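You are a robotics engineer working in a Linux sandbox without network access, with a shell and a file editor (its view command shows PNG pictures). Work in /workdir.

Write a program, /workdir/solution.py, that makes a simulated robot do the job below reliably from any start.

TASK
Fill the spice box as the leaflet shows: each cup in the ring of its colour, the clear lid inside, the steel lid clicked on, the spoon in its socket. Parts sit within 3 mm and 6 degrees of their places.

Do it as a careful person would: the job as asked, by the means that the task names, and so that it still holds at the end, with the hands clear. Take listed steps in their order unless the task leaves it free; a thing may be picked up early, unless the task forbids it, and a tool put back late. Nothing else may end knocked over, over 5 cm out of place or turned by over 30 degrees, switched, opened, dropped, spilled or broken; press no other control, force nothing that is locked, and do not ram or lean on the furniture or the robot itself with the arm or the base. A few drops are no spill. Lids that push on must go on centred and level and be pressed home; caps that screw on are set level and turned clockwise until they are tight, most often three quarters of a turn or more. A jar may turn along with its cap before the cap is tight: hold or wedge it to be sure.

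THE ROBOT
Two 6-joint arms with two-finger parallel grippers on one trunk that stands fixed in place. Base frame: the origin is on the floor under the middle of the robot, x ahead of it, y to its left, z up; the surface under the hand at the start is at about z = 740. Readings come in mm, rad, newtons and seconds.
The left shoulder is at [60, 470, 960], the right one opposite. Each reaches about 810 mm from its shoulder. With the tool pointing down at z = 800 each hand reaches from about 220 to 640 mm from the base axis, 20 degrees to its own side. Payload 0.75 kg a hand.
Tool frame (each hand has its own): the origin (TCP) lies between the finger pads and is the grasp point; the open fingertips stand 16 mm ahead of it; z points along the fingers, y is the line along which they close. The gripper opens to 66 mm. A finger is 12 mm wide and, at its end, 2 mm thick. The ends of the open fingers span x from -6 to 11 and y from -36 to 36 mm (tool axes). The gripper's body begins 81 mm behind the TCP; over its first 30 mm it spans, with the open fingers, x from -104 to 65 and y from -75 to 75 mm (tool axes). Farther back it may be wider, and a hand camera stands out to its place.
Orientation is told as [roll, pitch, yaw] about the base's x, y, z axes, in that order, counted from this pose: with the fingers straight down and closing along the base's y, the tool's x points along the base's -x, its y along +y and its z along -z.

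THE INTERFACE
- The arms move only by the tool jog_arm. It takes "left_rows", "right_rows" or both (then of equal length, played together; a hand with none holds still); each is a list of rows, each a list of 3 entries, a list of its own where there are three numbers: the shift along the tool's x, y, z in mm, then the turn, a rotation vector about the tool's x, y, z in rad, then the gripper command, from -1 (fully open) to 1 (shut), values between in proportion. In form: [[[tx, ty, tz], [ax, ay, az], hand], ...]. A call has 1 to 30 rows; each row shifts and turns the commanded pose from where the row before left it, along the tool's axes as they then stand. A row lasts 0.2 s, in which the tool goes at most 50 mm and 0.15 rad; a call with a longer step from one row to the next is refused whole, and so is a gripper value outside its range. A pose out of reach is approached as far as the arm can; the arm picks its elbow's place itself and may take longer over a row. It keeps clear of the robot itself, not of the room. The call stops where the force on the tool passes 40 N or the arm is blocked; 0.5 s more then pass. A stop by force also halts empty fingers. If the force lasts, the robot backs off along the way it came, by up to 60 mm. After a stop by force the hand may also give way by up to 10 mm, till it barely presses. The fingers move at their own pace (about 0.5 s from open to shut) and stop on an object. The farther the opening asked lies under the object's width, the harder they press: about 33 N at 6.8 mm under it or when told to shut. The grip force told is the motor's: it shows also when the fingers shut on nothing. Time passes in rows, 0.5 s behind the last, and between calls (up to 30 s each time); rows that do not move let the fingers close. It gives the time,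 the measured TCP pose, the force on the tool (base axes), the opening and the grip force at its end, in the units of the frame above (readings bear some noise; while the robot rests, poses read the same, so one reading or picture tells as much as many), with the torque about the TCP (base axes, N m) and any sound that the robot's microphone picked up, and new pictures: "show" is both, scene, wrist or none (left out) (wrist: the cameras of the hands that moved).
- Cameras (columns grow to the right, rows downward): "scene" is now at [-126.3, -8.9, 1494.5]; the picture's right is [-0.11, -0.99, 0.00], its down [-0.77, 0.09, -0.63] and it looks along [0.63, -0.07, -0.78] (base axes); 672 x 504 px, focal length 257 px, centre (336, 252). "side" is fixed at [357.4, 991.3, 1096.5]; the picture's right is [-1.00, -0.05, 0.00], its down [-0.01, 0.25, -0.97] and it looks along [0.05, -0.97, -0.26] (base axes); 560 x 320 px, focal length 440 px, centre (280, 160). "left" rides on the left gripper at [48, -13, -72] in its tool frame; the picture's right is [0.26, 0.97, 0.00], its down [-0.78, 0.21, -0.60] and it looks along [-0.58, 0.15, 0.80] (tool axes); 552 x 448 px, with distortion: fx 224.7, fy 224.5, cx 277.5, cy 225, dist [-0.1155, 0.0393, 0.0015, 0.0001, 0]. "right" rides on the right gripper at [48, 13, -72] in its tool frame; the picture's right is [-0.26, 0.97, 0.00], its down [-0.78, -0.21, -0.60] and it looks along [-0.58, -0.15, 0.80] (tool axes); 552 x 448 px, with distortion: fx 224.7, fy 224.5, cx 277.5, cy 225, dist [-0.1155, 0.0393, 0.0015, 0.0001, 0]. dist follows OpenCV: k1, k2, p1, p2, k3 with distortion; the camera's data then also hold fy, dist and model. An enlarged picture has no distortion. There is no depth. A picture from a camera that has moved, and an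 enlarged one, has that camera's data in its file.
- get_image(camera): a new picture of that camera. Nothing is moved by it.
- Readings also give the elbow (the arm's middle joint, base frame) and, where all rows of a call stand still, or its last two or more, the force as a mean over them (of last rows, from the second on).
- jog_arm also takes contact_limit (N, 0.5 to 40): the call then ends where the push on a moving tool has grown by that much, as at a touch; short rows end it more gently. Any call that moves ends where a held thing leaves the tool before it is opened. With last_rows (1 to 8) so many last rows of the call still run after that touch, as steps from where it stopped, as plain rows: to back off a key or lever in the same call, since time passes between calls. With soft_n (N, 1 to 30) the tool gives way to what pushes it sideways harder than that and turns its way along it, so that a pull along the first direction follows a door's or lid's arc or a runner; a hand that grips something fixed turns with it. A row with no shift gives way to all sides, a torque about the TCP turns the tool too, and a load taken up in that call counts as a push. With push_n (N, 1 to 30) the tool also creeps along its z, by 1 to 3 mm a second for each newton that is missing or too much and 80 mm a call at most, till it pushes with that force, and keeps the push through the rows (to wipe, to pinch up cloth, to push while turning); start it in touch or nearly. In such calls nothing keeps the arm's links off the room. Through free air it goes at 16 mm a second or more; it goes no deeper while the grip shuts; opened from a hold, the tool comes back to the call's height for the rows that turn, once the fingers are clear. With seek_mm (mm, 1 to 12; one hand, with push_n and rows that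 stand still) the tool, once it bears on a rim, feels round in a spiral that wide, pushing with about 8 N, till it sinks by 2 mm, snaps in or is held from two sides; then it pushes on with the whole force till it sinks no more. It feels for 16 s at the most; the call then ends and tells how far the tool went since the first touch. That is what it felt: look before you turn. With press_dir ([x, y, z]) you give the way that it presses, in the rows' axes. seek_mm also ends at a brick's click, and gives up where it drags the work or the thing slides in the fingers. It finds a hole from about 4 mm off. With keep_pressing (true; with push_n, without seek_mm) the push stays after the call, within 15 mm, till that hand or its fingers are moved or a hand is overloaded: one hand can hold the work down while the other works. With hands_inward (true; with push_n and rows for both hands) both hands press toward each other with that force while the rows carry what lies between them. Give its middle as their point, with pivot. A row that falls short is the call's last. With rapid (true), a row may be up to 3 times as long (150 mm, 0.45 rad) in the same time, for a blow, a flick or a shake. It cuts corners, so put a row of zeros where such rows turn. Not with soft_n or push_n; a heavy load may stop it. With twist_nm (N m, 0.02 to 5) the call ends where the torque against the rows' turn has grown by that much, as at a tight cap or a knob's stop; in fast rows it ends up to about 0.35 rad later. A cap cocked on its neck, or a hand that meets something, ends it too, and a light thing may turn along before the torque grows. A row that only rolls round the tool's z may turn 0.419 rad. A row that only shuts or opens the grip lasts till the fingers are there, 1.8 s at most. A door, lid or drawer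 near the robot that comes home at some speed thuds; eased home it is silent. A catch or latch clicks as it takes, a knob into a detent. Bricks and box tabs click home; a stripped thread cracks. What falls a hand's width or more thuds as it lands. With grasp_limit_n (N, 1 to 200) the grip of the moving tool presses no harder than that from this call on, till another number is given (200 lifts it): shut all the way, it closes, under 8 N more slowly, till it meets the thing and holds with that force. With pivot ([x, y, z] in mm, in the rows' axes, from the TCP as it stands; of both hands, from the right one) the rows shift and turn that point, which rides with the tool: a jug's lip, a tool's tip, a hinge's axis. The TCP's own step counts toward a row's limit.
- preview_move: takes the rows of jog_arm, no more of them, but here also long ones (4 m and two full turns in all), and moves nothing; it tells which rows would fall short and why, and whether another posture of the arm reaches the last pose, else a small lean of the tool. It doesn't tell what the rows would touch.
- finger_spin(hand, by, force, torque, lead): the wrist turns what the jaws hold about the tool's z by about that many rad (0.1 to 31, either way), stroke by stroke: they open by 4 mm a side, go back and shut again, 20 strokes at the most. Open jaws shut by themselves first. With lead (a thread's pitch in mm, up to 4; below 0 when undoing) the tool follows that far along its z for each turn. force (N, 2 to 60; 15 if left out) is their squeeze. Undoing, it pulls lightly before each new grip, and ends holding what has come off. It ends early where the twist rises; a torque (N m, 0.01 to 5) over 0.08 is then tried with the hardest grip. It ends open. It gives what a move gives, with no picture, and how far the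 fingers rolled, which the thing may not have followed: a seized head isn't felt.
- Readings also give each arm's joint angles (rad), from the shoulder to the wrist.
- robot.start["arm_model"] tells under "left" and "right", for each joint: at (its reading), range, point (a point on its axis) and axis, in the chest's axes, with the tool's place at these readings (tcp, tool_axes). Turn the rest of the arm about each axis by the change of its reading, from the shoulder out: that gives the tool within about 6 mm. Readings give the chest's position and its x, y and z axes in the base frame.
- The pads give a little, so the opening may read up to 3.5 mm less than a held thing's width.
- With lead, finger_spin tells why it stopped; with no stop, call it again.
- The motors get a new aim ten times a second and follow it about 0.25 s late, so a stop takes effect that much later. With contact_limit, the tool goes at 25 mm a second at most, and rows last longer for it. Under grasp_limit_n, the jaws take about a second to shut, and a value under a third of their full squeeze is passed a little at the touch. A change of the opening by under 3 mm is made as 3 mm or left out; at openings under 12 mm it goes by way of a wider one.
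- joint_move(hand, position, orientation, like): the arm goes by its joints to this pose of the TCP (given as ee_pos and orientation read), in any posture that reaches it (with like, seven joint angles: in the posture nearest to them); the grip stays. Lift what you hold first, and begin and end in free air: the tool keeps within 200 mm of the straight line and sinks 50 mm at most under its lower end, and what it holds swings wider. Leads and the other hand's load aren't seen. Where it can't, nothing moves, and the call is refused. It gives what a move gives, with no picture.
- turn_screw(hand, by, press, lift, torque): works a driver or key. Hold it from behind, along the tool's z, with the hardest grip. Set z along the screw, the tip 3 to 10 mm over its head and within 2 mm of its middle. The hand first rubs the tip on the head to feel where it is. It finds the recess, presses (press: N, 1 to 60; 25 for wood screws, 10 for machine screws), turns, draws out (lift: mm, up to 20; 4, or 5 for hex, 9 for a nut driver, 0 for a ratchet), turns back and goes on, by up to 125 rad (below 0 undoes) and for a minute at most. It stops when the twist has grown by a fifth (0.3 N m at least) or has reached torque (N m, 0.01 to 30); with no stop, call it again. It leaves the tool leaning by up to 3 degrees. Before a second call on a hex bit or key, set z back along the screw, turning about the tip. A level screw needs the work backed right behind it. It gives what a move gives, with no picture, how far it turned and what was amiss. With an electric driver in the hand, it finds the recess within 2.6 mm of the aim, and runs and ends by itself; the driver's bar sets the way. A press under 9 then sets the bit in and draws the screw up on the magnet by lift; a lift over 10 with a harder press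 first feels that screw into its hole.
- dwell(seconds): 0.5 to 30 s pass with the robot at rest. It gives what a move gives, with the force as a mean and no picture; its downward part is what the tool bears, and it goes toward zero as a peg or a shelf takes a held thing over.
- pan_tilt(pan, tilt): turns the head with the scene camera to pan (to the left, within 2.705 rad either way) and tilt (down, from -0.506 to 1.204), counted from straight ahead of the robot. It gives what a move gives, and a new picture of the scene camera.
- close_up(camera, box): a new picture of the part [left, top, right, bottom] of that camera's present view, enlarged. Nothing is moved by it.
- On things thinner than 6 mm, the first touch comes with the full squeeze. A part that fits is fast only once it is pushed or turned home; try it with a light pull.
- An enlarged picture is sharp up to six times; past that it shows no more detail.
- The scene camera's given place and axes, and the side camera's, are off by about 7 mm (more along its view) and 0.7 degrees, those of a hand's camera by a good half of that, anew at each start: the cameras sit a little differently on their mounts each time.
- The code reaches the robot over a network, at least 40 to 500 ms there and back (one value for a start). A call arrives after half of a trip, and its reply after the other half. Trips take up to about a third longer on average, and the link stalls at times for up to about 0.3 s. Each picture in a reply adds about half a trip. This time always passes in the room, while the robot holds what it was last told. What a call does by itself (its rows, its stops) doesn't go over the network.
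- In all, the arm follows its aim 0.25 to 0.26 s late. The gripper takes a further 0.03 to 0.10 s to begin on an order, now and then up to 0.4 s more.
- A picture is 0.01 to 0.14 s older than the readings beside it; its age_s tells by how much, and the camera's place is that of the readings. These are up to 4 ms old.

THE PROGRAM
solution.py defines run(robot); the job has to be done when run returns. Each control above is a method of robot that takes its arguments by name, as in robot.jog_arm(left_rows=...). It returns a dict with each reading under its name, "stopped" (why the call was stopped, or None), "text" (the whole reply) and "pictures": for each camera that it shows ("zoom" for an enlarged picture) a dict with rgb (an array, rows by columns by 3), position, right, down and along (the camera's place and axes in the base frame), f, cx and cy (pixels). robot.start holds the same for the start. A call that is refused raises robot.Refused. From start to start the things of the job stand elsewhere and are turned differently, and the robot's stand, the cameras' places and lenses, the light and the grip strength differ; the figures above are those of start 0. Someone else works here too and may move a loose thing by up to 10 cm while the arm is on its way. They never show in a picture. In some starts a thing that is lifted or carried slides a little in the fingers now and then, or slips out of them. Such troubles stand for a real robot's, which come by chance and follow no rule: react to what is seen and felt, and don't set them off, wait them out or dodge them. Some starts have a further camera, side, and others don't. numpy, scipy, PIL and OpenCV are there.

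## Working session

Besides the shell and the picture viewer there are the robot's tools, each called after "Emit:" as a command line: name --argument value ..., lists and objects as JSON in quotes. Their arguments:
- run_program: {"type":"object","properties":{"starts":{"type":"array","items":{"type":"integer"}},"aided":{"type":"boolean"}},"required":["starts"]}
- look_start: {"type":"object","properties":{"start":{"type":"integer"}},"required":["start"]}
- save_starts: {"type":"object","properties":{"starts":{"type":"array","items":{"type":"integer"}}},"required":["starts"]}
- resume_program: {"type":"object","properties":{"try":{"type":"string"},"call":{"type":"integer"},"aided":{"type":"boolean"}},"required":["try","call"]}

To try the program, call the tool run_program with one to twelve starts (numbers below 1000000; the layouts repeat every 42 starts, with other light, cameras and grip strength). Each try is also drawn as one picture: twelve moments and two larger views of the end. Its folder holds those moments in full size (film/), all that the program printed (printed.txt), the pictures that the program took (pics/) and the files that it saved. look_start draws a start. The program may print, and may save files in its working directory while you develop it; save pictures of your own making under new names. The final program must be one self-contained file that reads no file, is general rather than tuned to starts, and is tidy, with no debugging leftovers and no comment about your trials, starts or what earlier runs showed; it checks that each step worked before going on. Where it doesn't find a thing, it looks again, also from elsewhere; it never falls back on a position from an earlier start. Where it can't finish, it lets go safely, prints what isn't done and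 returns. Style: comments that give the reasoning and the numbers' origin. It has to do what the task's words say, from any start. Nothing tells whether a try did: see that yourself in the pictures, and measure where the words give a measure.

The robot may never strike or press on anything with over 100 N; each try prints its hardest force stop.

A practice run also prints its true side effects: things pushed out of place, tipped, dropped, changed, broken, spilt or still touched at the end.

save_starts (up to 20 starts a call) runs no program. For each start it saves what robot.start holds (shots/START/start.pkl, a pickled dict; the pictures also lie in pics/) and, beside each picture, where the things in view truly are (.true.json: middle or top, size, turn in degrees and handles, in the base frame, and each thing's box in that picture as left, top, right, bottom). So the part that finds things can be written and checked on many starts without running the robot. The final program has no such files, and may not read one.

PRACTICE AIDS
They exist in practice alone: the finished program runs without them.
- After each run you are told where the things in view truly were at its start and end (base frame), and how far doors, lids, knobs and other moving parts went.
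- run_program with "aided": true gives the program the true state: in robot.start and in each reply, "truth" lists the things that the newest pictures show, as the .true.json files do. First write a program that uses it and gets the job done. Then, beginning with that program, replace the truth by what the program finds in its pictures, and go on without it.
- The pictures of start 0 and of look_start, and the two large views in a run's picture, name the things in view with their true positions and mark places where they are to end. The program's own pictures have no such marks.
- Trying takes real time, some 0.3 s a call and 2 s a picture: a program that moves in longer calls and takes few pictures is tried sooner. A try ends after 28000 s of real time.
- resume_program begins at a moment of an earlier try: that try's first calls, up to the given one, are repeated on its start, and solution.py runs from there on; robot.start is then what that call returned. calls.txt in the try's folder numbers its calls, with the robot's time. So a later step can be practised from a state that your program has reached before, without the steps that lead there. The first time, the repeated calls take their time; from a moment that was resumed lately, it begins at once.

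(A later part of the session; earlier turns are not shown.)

View /workdir/runs/026_start36/film.png

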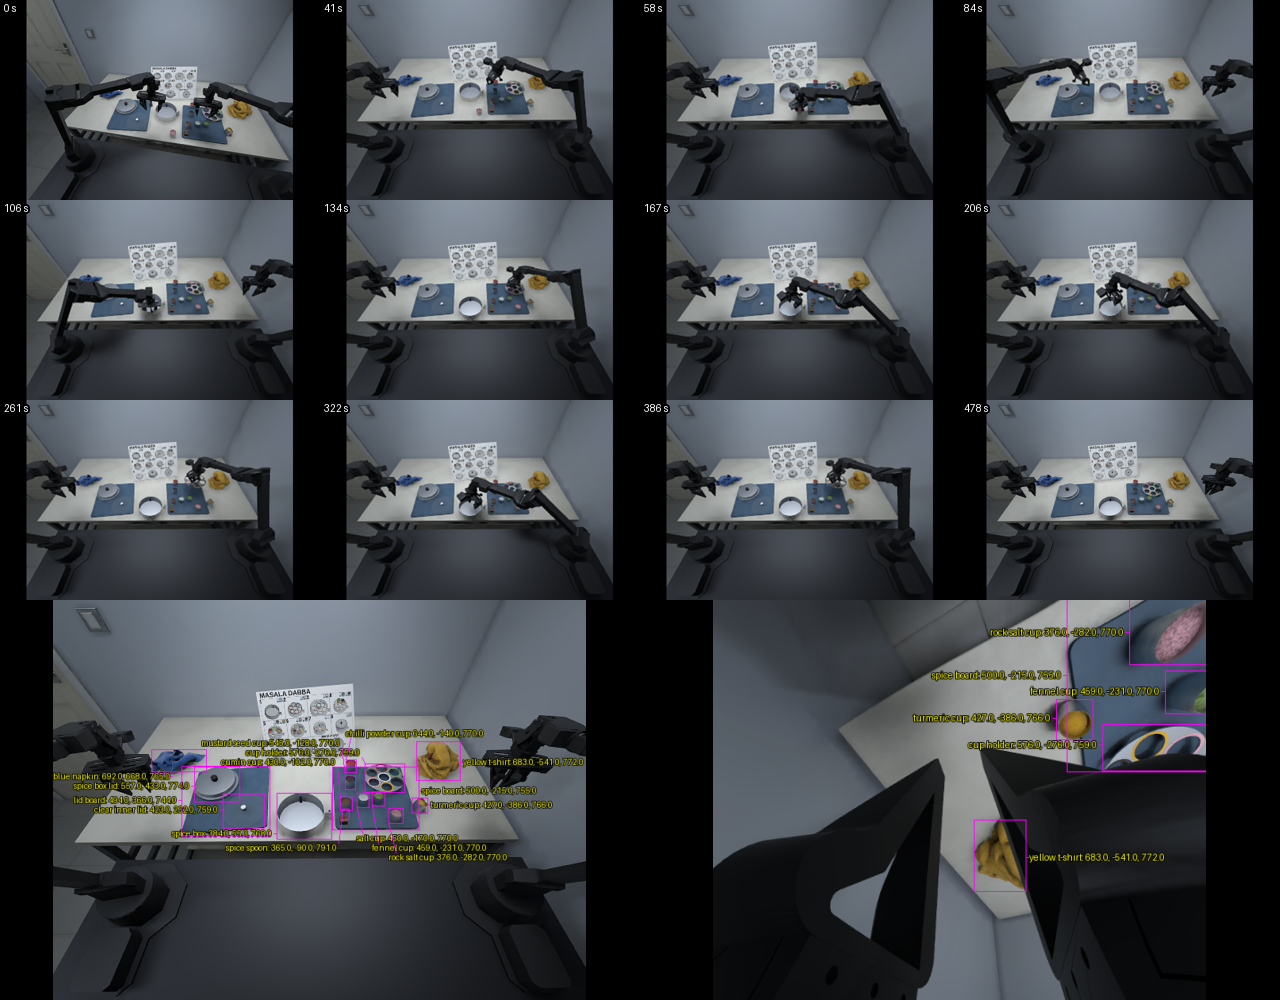

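View /workdir/runs/026_start39/film.png

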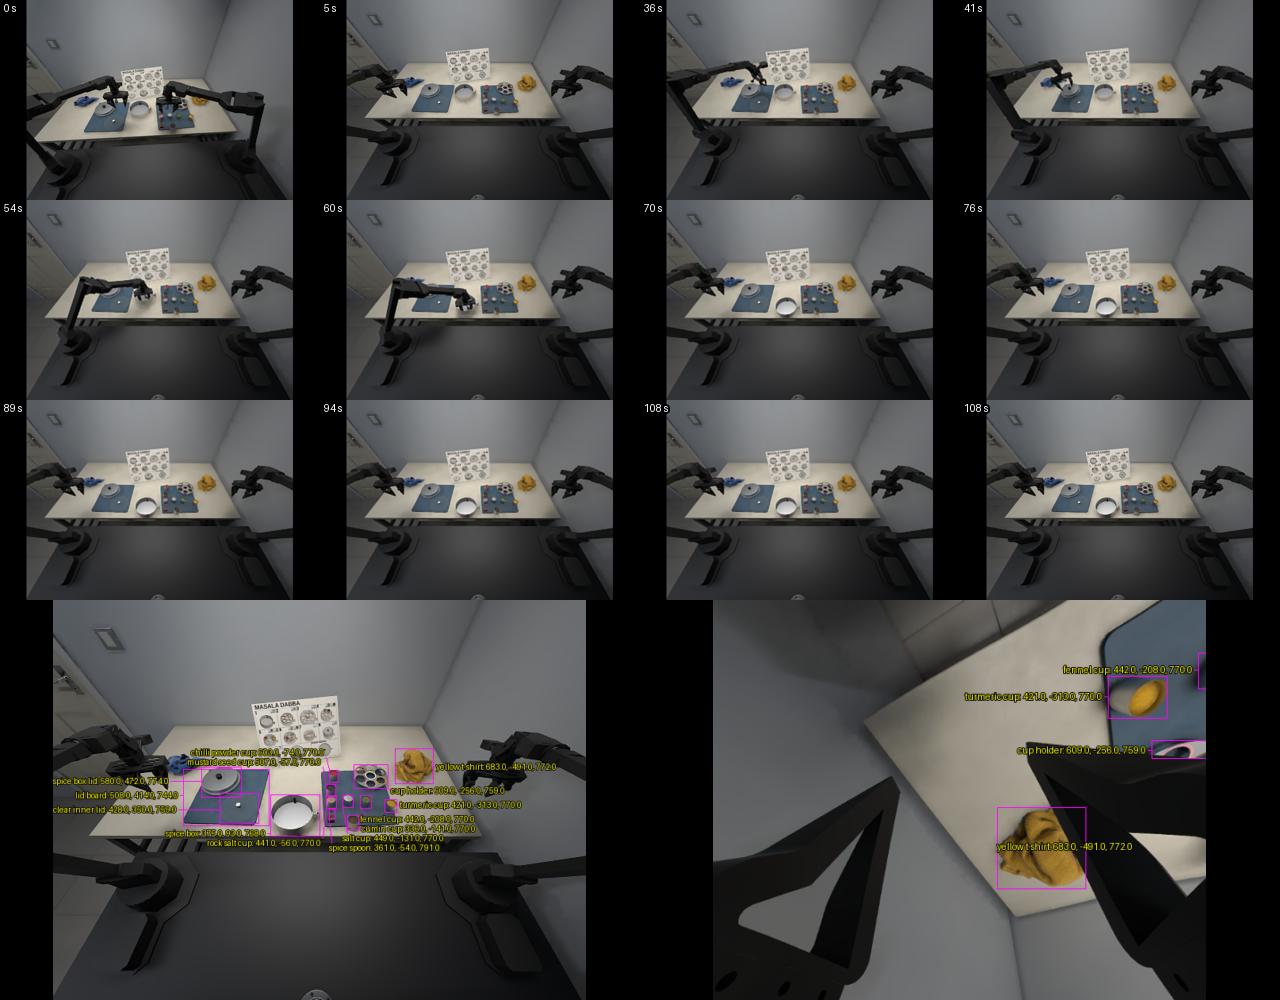

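View /workdir/runs/026_start40/film.png

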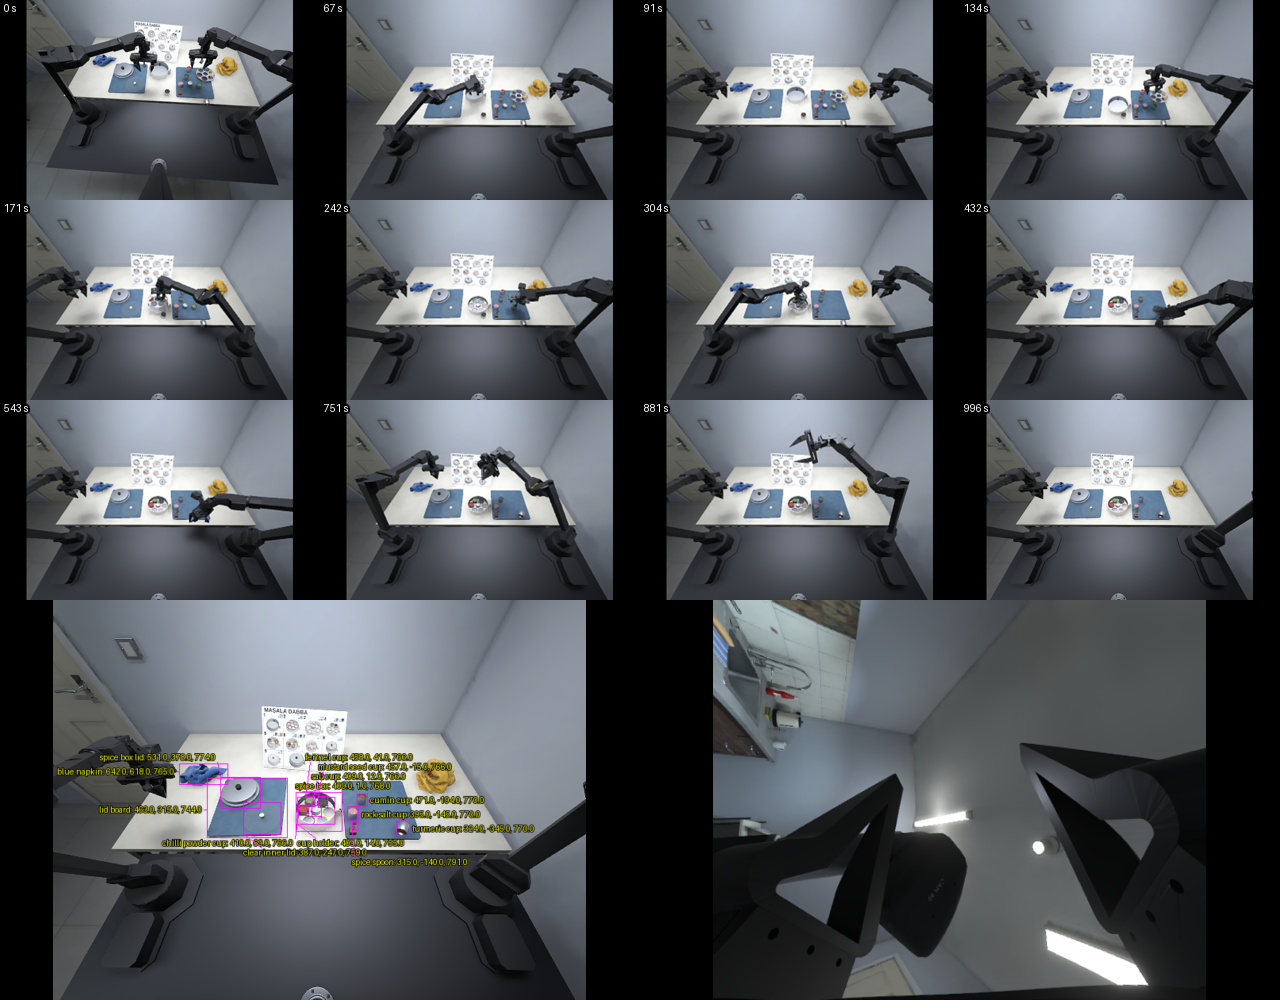

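```bash
cd /workdir/dev; cat src/20_* src/25_* src/30_*
```

```text
# ------------------------------------------------------------------------------------ shapes

class Shape:
    """What a thing shows to a camera, in its own axes (z up, origin under its middle).

    rims (x, y, z, r) and lines (from, to) are edges. walls (x, y, r, z0, z1) are tubes, which give
    an outline and hide what is behind them. Plates (x, y, z, r) and blocks (corner points) only hide, and
    domes (centre, r, x0), the parts of balls past x0, only give an outline. tints (points, colour) are
    patches of known colour. `faint` is for a thing that can be seen through.
    """

    def __init__(self, rims=(), lines=(), walls=(), plates=(), blocks=(), domes=(), tints=(), faint=False):
        self.domes, self.faint = list(domes), faint
        self.rims, self.lines, self.walls, self.plates = list(rims), list(lines), list(walls), list(plates)
        self.blocks = [ConvexHull(b).equations for b in blocks]
        self.spots = np.reshape([p for points, _ in tints for p in points], (-1, 3))
        self.colours = np.array([colour for points, colour in tints for _ in points])

    def edges(self, eye, step):
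        """Points about `step` apart on the edges as seen from `eye`, and the edges' directions."""
        points, along, lines = [], [], list(self.lines)
        for x, y, z, r in self.rims:
            a = np.linspace(0, 2 * np.pi, int(np.clip(2 * np.pi * r / step, 12, 240)), endpoint=False)
            points.append([x, y, z] + r * heading(a))
            along.append(heading(a + np.pi / 2))
        for x, y, r, z0, z1 in self.walls:
            away = np.hypot(eye[0] - x, eye[1] - y)
            for hand in (-1, 1) if away > 1.15 * r else ():
                foot = [x, y, 0] + r * heading(np.arctan2(eye[1] - y, eye[0] - x) + hand * np.arccos(r / away))
                lines.append((foot + z0 * UP, foot + z1 * UP))
        for centre, r, x0 in self.domes:
            axes = np.linalg.svd([eye - centre])[2][[1, 2, 0]]
            a = np.arange(0, 2 * np.pi, step / r)
            ring = centre + r * heading(a) @ axes + (eye - centre) * (r / norm(eye - centre)) ** 2
            points.append(ring[ring[:, 0] > x0])
            along.append((heading(a + np.pi / 2) @ axes)[ring[:, 0] > x0])
        for a, b in np.array(lines, float):
            n = int(np.clip(norm(b - a) / step, 2, 80))
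            points.append(a + (np.arange(n)[:, None] + 0.5) / n * (b - a))
            along.append(np.tile(unit(b - a), (n, 1)))
        return np.vstack(points), np.vstack(along)

    def hides(self, points, eye):
        """Which points are out of the eye's sight behind this shape."""
        ray, hidden = unit(eye - points), np.zeros(len(points), bool)
        for x, y, r, z0, z1 in self.walls:
            # The tube is taken 0.2 mm slimmer so that it does not hide its own outline.
            rel, a = points[:, :2] - [x, y], (ray[:, :2] ** 2).sum(1) + 1e-12
            b = (rel * ray[:, :2]).sum(1) / a
            root = b * b - ((rel ** 2).sum(1) - (r - 0.2) ** 2) / a
            for hand in (-1, 1):
                s = hand * np.sqrt(np.abs(root)) - b
                z = points[:, 2] + s * ray[:, 2]
                hidden |= (root > 0) & (s > 1) & (z > z0) & (z < z1)
        for x, y, z, r in self.plates:
            s = (z - points[:, 2]) / (ray[:, 2] + 1e-12)
            hidden |= (s > 0.3) & (norm(points[:, :2] + s[:, None] * ray[:, :2] - [x, y], axis=1) < r)
        for faces in self.blocks:
            closing = ray @ faces[:, :3].T + 1e-12
            s = -(points @ faces[:, :3].T + faces[:, 3]) / closing
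            enter = np.where(closing < 0, s, 0.5).max(1, initial=0.5)
            leave = np.where(closing > 0, s, np.inf).min(1)
            hidden |= enter < np.minimum(leave, norm(eye - points, axis=1))
        return hidden


def brick(xs, ys, zs):
    return [(x, y, z) for x in xs for y in ys for z in zs]


def loop(corners):
    return list(zip(corners, corners[1:] + corners[:1]))


def around(centre, r, n=6):
    return np.asarray(centre, float) + r * heading(np.arange(n) * 2 * np.pi / n)


# The sizes below were measured by fitting these very shapes to enlarged pictures from several sides.
# A colour is the logarithm of red, green and blue over those of the table top in the same picture
# of the head camera, which takes out brightness and colour cast.
TABLE = 740.0          # height of the table top, as given
BOARD_TOP = 9.0        # the two boards on which the parts are laid out
BOARD_HALF = np.array([165.0, 155.0])

# The box: its x axis points at the blue key, and the spoon's socket stands off its -y side.
BOX_OUT, BOX_IN, BOX_TOP, BOX_FLOOR = 87.0, 84.9, 56.0, 4.4
SOCKET_Y, SOCKET_TOP = -106.4, 40.6
SOCKET = pose((0, SOCKET_Y, 10))      # the spoon's pose in it
BOX = Shape(
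    rims=[(0, 0, BOX_TOP, BOX_OUT), (0, 0, BOX_TOP, BOX_IN), (0, 0, BOX_FLOOR, BOX_IN), (0, 0, 0, BOX_OUT),
          (0, SOCKET_Y, SOCKET_TOP, 6.45), (0, SOCKET_Y, SOCKET_TOP, 4.3), (0, SOCKET_Y, 5.8, 6.45)],
    lines=loop([(78, -5, BOX_FLOOR), (78, -5, 39.8), (78, 0, 48.5), (78, 5, 39.8), (78, 5, BOX_FLOOR)]),
    walls=[(0, 0, BOX_OUT, 0, BOX_TOP), (0, SOCKET_Y, 6.45, 5.8, SOCKET_TOP)],
    plates=[(0, 0, BOX_FLOOR - 0.1, BOX_OUT)],
    tints=[([(78, 0, z) for z in (28, 33, 38)], (-1.89, -1.56, -0.94))])

# The holder: its x axis points at the notch. The rings are listed in the leaflet's order of filling.
HOLDER_TOP, RING_PITCH = 20.0, 56.0
RINGS = {"salt": np.zeros(3)}
RINGS.update((name, RING_PITCH * heading(a * DEG)) for name, a in (
    ("fennel", 30), ("mustard", -30), ("chilli", 90), ("turmeric", -90), ("rock salt", -150), ("cumin", 150)))
RING_COLOURS = {"salt": (0.17, 0.20, 0.27), "fennel": (-0.36, -0.19, -0.53), "mustard": (-1.08, -1.07, -0.98),
                "chilli": (-0.22, -0.84, -0.81), "turmeric": (0.05, -0.13, -0.66),
                "rock salt": (0.07, -0.12, -0.01), "cumin": (-0.59, -0.75, -0.81)}
HOLDER = Shape(
    lines=loop([(82.3, 6.5, HOLDER_TOP), (75, 6.5, HOLDER_TOP), (75, -6.5, HOLDER_TOP), (82.3, -6.5, HOLDER_TOP)])[:3],
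    rims=[(0, 0, HOLDER_TOP, 82.7)] + [(x, y, HOLDER_TOP, r) for x, y, _ in RINGS.values() for r in (21.6, 26)],
    plates=[(0, 0, HOLDER_TOP - 0.1, 83)],
    tints=[(around(RINGS[name] + HOLDER_TOP * UP, 23.8), colour) for name, colour in RING_COLOURS.items()])

# A cup: rim, surface of the spice, and both edges of the chamfer round its foot.
CUP_RADIUS, CUP_FOOT, CUP_TOP, SPICE_TOP = 21.0, 17.5, 43.0, 34.3
SPICE_COLOURS = {"salt": (0.03, 0.06, 0.12), "fennel": (-0.55, -0.36, -0.84), "mustard": (-1.03, -1.08, -1.01),
                 "chilli": (-0.07, -0.99, -1.06), "turmeric": (0.02, -0.25, -1.34),
                 "rock salt": (-0.01, -0.28, -0.18), "cumin": (-0.63, -0.85, -1.0)}


def cup_shape(colour):
    return Shape(rims=[(0, 0, CUP_TOP, 20.3), (0, 0, SPICE_TOP, 19.5), (0, 0, 3.8, CUP_RADIUS), (0, 0, 0, CUP_FOOT)],
                 walls=[(0, 0, CUP_RADIUS, 3.8, CUP_TOP - 1)],
                 plates=[(0, 0, SPICE_TOP - 0.1, CUP_RADIUS), (0, 0, 3.8, CUP_RADIUS - 0.5)],
                 tints=[(around(SPICE_TOP * UP, r), colour) for r in (6, 13)])


# Of the clear lid only the knob hides anything. The steel lid is a drum on a wider skirt.
CLEAR_LID = Shape(rims=[(0, 0, 1.6, 83), (0, 0, 6.5, 10), (0, 0, 18.7, 10), (0, 0, 21, 8)],
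                  walls=[(0, 0, 10, 6.5, 18.7)], plates=[(0, 0, 18.7, 10)],
                  tints=[(around(21 * UP, 4), (0.24, 0.26, 0.31))], faint=True)
STEEL_LID = Shape(
    rims=[(0, 0, 3, 91), (0, 0, 11.2, 91), (0, 0, 11.2, 81), (0, 0, 26.5, 81),
          (0, 0, 33, 12.8), (0, 0, 47.1, 12.8), (0, 0, 49, 10.9)],
    walls=[(0, 0, 91, 3, 11.2), (0, 0, 81, 11.2, 26.5), (0, 0, 12.8, 33, 47.1)],
    plates=[(0, 0, 11.1, 91), (0, 0, 26.5, 81), (0, 0, 47.1, 12.8)],
    tints=[(around(49 * UP, 6), (-1.28, -1.29, -1.25))])

# The spoon stands on the tip of its handle, with the hollow of its bowl toward -x, in a wooden block.
BOWL = [(-2.7, 12 * np.cos(a), 71 + 12 * np.sin(a)) for a in np.arange(20) * np.pi / 10]
SPOON = Shape(lines=loop(BOWL), rims=[(0, 0, 1.5, 2.6)], walls=[(0, 0, 3, 2, 58)],
              domes=[(np.array([-13.3, 0, 71]), 16, -2.7)],
              blocks=[[(x, y * s, 71 + (z - 71) * s) for x, s in ((-2.3, 0.9), (0.8, 0.55), (2.2, 0))
                       for _, y, z in BOWL]])
BLOCK = Shape(lines=loop([(-15, -15, 22), (15, -15, 22), (15, 15, 22), (-15, 15, 22)])
              + loop([(-15, -15, 0), (15, -15, 0), (15, 15, 0), (-15, 15, 0)])
              + [((x, y, 0), (x, y, 22)) for x in (-15, 15) for y in (-15, 15)],
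              rims=[(0, 0, 22, 4)], blocks=[brick((-14.8, 14.8), (-14.8, 14.8), (0, 21.9))],
              tints=[(brick((-10, 10), (-10, 10), (22,)), (-0.49, -0.75, -0.9))])


def board_outline(beyond, z):
    """The straight parts of a board's four sides, moved outward by `beyond`; its corners are rounded."""
    x, y = BOARD_HALF
    return np.array([[(s * (x + beyond), t * (y - 14), z) for t in (-1, 1)] for s in (-1, 1)]
                    + [[(t * (x - 14), s * (y + beyond), z) for t in (-1, 1)] for s in (-1, 1)])


# A board is told from the table's own edge by being blue just inside its outline and bare just outside.
BOARD = Shape(lines=[*board_outline(0, BOARD_TOP), *board_outline(0, 0)],
              blocks=[np.vstack([*board_outline(-0.2, 0), *board_outline(-0.2, BOARD_TOP - 0.1)])],
              tints=[(np.linspace(*board_outline(beyond, z).swapaxes(0, 1), 6).reshape(-1, 3), colour)
                     for beyond, z, colour in ((-9, BOARD_TOP, (-0.92, -0.68, -0.46)), (16, 0, (0, 0, 0)))])


def finger_section(opening, z, hand, margin=0.0):
    """Corners of a finger's cross-section at tool height z: it widens from a 9 x 2 mm tip at z = 16."""
    d = 17 - z
    front, back = 7.4 + 0.205 * d + margin, -1.7 - 0.351 * d - margin
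    inner, outer = opening / 2 - 0.15 + 0.095 * d - margin, opening / 2 + 1.64 + 0.428 * d + margin
    return [(x, hand * y, z + margin) for x, y in ((front, inner), (front, outer), (back, outer), (back, inner))]


def fingers(opening):
    """The fingers' outline as a hand's camera sees it, and what they and their knuckles hide."""
    lines, blocks = [], []
    for hand in (-1, 1):
        tip, root = finger_section(opening, 16.1, hand), finger_section(opening, -14, hand)
        lines += [(tip[1], root[1]), (tip[0], tip[3]), (tip[3], root[3])]
        blocks.append(finger_section(opening, 16.1, hand, 1.0) + finger_section(opening, -45, hand, 1.0))
        blocks.append(brick((-26, 32), (hand * (opening / 2 + 3), hand * (opening / 2 + 32)), (-82, -36)))
    return Shape(lines=lines), Shape(blocks=blocks)


# ---------------------------------------------------------------- fitting a shape to a picture

# A fitted pose in the camera's axes; the information and the pull (information times offset) that the
# picture alone gives about it; and the share of the shape's edge points that lie on edges of the picture.
Sighting = namedtuple("Sighting", "pose info pull share")


class View:
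    """A picture with its lens. Camera axes: x right, y down, z along the view."""

    def __init__(self, picture, arm=None):
        self.arm = arm      # the arm that carries the camera; None for the head
        u, _, vt = np.linalg.svd(np.array([picture["right"], picture["down"], picture["along"]]).T)
        self.told = pose(picture["position"], u @ vt)
        self.focal = np.array([picture["f"], picture.get("fy", picture["f"])])
        self.centre = np.array([picture["cx"], picture["cy"]]) - 0.5
        self.lens = picture.get("dist")
        self.rgb = picture["rgb"].astype(np.float32) / 255
        self.size = np.array(self.rgb.shape[1::-1])
        # The square root evens out the grain and lets edges in the shade count as much as lit ones.
        self.image = cv2.GaussianBlur(np.sqrt(self.rgb + 0.01), (0, 0), 0.7)
        self.field, self.grain = edge_field(self.image)

    def softened(self):
        """The picture with most of its grain blurred away, so that faint edges stand out."""
        soft = copy.copy(self)
        soft.image, soft.grain = cv2.GaussianBlur(self.image, (0, 0), 1.1), 0.35 * self.grain
        return soft

    def pixels(self, X):
        """Where points, given in the camera's axes, lie in the picture."""
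        x, y = (np.clip(X[..., k] / np.maximum(X[..., 2], 1), -3, 3) for k in (0, 1))
        if self.lens is not None:
            k1, k2, p1, p2, k3 = self.lens
            r = x * x + y * y
            g = 1 + r * (k1 + r * (k2 + r * k3))
            x, y = x * g + 2 * p1 * x * y + p2 * (r + 2 * x * x), y * g + p1 * (r + 2 * y * y) + 2 * p2 * x * y
        return np.stack([x, y], -1) * self.focal + self.centre

    def inside(self, uv, margin=3):
        return ((uv > margin) & (uv < self.size - 1 - margin)).all(-1)

    def linearised(self, C, points, along):
        """For a thing at C: its edge points' pixels, their normals, and pixels per change of C."""
        X = apply(C, points)
        uv = self.pixels(X)
        tangent = unit(self.pixels(X + 0.05 * along @ C[:3, :3].T) - uv)
        normal = tangent[:, ::-1] * [1, -1]
        slope = np.stack([((self.pixels(X + 0.01 * C[:3, k]) - uv) * normal).sum(1) for k in range(3)], 1) / 0.01
        return uv, normal, np.c_[slope, np.cross(points, slope)]

    def peaks(self, uv, normal, reach):
        """The four strongest edges across each point: their offsets in pixels and weights (0 to 1)."""
        t = np.arange(-reach - 1, reach + 1.01, 0.5)
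        across = uv[:, None] + t[:, None] * normal[:, None]
        tangent = normal[:, None, ::-1] * [1, -1]
        profile = np.mean([sample(self.image, across + k * tangent) for k in (-1.5, 0, 1.5)], 0)
        g = norm(profile[:, 2:] - profile[:, :-2], axis=2)
        a, b, c = g[:, :-2], g[:, 1:-1], g[:, 2:]
        where = t[2:-2] + 0.25 * (a - c) / np.minimum(a - 2 * b + c, -1e-9)
        strength = np.where((b >= a) & (b > c), b, 0)
        best = np.argsort(-strength, 1)[:, :4]
        strength = np.take_along_axis(strength, best, 1)
        return np.take_along_axis(where, best, 1), strength ** 2 / (strength ** 2 + self.grain ** 2)


def sample(image, uv):
    return cv2.remap(image, uv.astype(np.float32), None, cv2.INTER_LINEAR, borderMode=cv2.BORDER_REPLICATE)


def edge_field(image):
    """Edge directions as double-angle vectors, so that polarity drops out and speckle averages away.

    Their length saturates at edges well above the grain, which is returned too.
    """
    gx, gy = (cv2.Sobel(image, cv2.CV_32F, k, 1 - k, scale=1 / 8) for k in (1, 0))
    xx, xy, yy = (gx * gx).sum(2), (gx * gy).sum(2), (gy * gy).sum(2)
    grain = max(0.009, 2.0 * float(np.sqrt(np.median(xx + yy))))
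    return np.dstack([xx - yy, 2 * xy]) / (xx + yy + 4 * grain ** 2)[..., None], grain


def doubled(normal):
    return np.stack([normal[:, 0] ** 2 - normal[:, 1] ** 2, 2 * normal[:, 0] * normal[:, 1]], 1)


def draws(cov, n):
    w, v = np.linalg.eigh(cov)
    return RNG.normal(size=(n, 6)) @ (v * np.sqrt(np.maximum(w, 0))).T


def search(view, C, prior, points, along):
    """Bring a rough pose within a few pixels: try many, on less and less blurred edges."""
    keep = RNG.permutation(len(points))[:160]
    points, along = points[keep], along[keep]
    _, normal, J = view.linearised(C, points, along)
    stiff, soft = J.T @ J / len(J), inv(prior)
    spread = np.sqrt(np.trace(stiff @ prior))
    if spread < 2.5:
        return C
    tried = draws(prior * 1.7, 2500)
    for blur in [b for b in (9, 9, 5, 5, 2.5, 2.5, 1.3) if b < max(0.6 * spread, 2.6)]:
        moved = points @ turn(tried[:, 3:]).transpose(0, 2, 1) + tried[:, None, :3]
        uv = view.pixels(apply(C, moved))
        match = (sample(cv2.GaussianBlur(view.field, (0, 0), blur), uv) * doubled(normal)).sum(2)
        score = (match * view.inside(uv)).mean(1)
        score = score / max(score.max(), 1e-9) - 0.008 * ((tried @ soft) * tried).sum(1)
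        best = tried[np.argsort(-score)[:50]]
        tried = np.r_[best, np.repeat(best, 20, 0) + draws(inv(3 * soft + 8 * stiff / blur ** 2), 1000)]
    return nudged(C, best[0])


def tell_yaw(J):
    """Which edge points show how a thing is turned, given their pixels per change of its pose."""
    return np.abs(J[:, 5]) > 10 * norm(J[:, :3], axis=1)


def search_yaw(view, C, expected, prior, points, along):
    """Try every yaw on the few edges that show it, as those of the socket and the key of the box."""
    telling = tell_yaw(view.linearised(C, points, along)[2])
    doubt = np.sqrt(prior[5, 5])
    if telling.sum() < 8 or doubt < 0.02:
        return C
    field, best = cv2.GaussianBlur(view.field, (0, 0), 1), (-np.inf, C)
    for yaw in np.arange(-3 * doubt, 3 * doubt, 0.008):
        T = C @ upright((0, 0, 0), between(C, expected)[5] + yaw)
        uv, normal, _ = view.linearised(T, points[telling], along[telling])
        score = ((sample(field, uv[None])[0] * doubled(normal)).sum(1) * view.inside(uv)).mean()
        best = max(best, (score - 0.008 * (yaw / doubt) ** 2, T), key=lambda option: option[0])
    return best[1]


def refine(view, expected, prior, C, points, along, reach):
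    """Lock the edges on. Rims lie close beside each other, so this starts from many poses."""
    uv, normal, J = view.linearised(C, points, along)
    where, weight = view.peaks(uv, normal, reach)
    # An edge is on the shape within 0.7 px, or 0.35 mm from close by, where the shapes' faults show.
    close = max(0.7, 0.35 * np.median(view.focal[0] / apply(C, points)[:, 2]))
    # Neighbouring points share their errors, so a picture counts as 40 points at the most.
    worth = min(1, 40 / len(J)) / (0.43 * close) ** 2
    soft, back = inv(prior), between(C, expected)
    d = np.r_[np.zeros((1, 6)), draws(inv(soft + 30 * J.T @ J / len(J) / reach ** 2), 80)]
    for width in np.r_[np.linspace(max(0.35 * reach, close), close, 5), close, close, close]:
        like = weight * np.exp(-0.5 * ((d @ J.T)[..., None] - where) ** 2 / width ** 2)
        pick = like.argmax(2)
        like, aim = like.max(2), where[np.arange(len(J)), pick]
        info = worth * (like[:, None] * J.T) @ J
        pull = worth * (like * aim) @ J
        d = np.linalg.solve(info + soft, (pull + soft @ back)[..., None])[..., 0]
    best = np.argmax(worth * close ** 2 * like.sum(1) - 0.5 * (((d - back) @ soft) * (d - back)).sum(1))
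    share, telling = like[best].mean(), tell_yaw(J)
    if telling.sum() >= 8:
        share = 0.7 * share + 0.3 * like[best, telling].mean()
    return Sighting(nudged(C, d[best]), info[best], pull[best] - info[best] @ d[best], share)


def fit(view, expected, prior, visible):
    """Find a thing that is expected at a pose in the camera's axes, with covariance `prior`.

    visible(C) gives its edge points in sight. Returns a Sighting, or None if too little is in sight.
    """
    C = expected
    for reach in (None, 6, 3):
        points, along = visible(C)
        if len(points) < 20:
            return None
        if reach is None:
            C = search(view, C, prior, points, along)
        else:
            seen = refine(view, expected, prior, C, points, along, reach)
            C = search_yaw(view, seen.pose, expected, prior, points, along) if reach == 6 else None
    return seen
```

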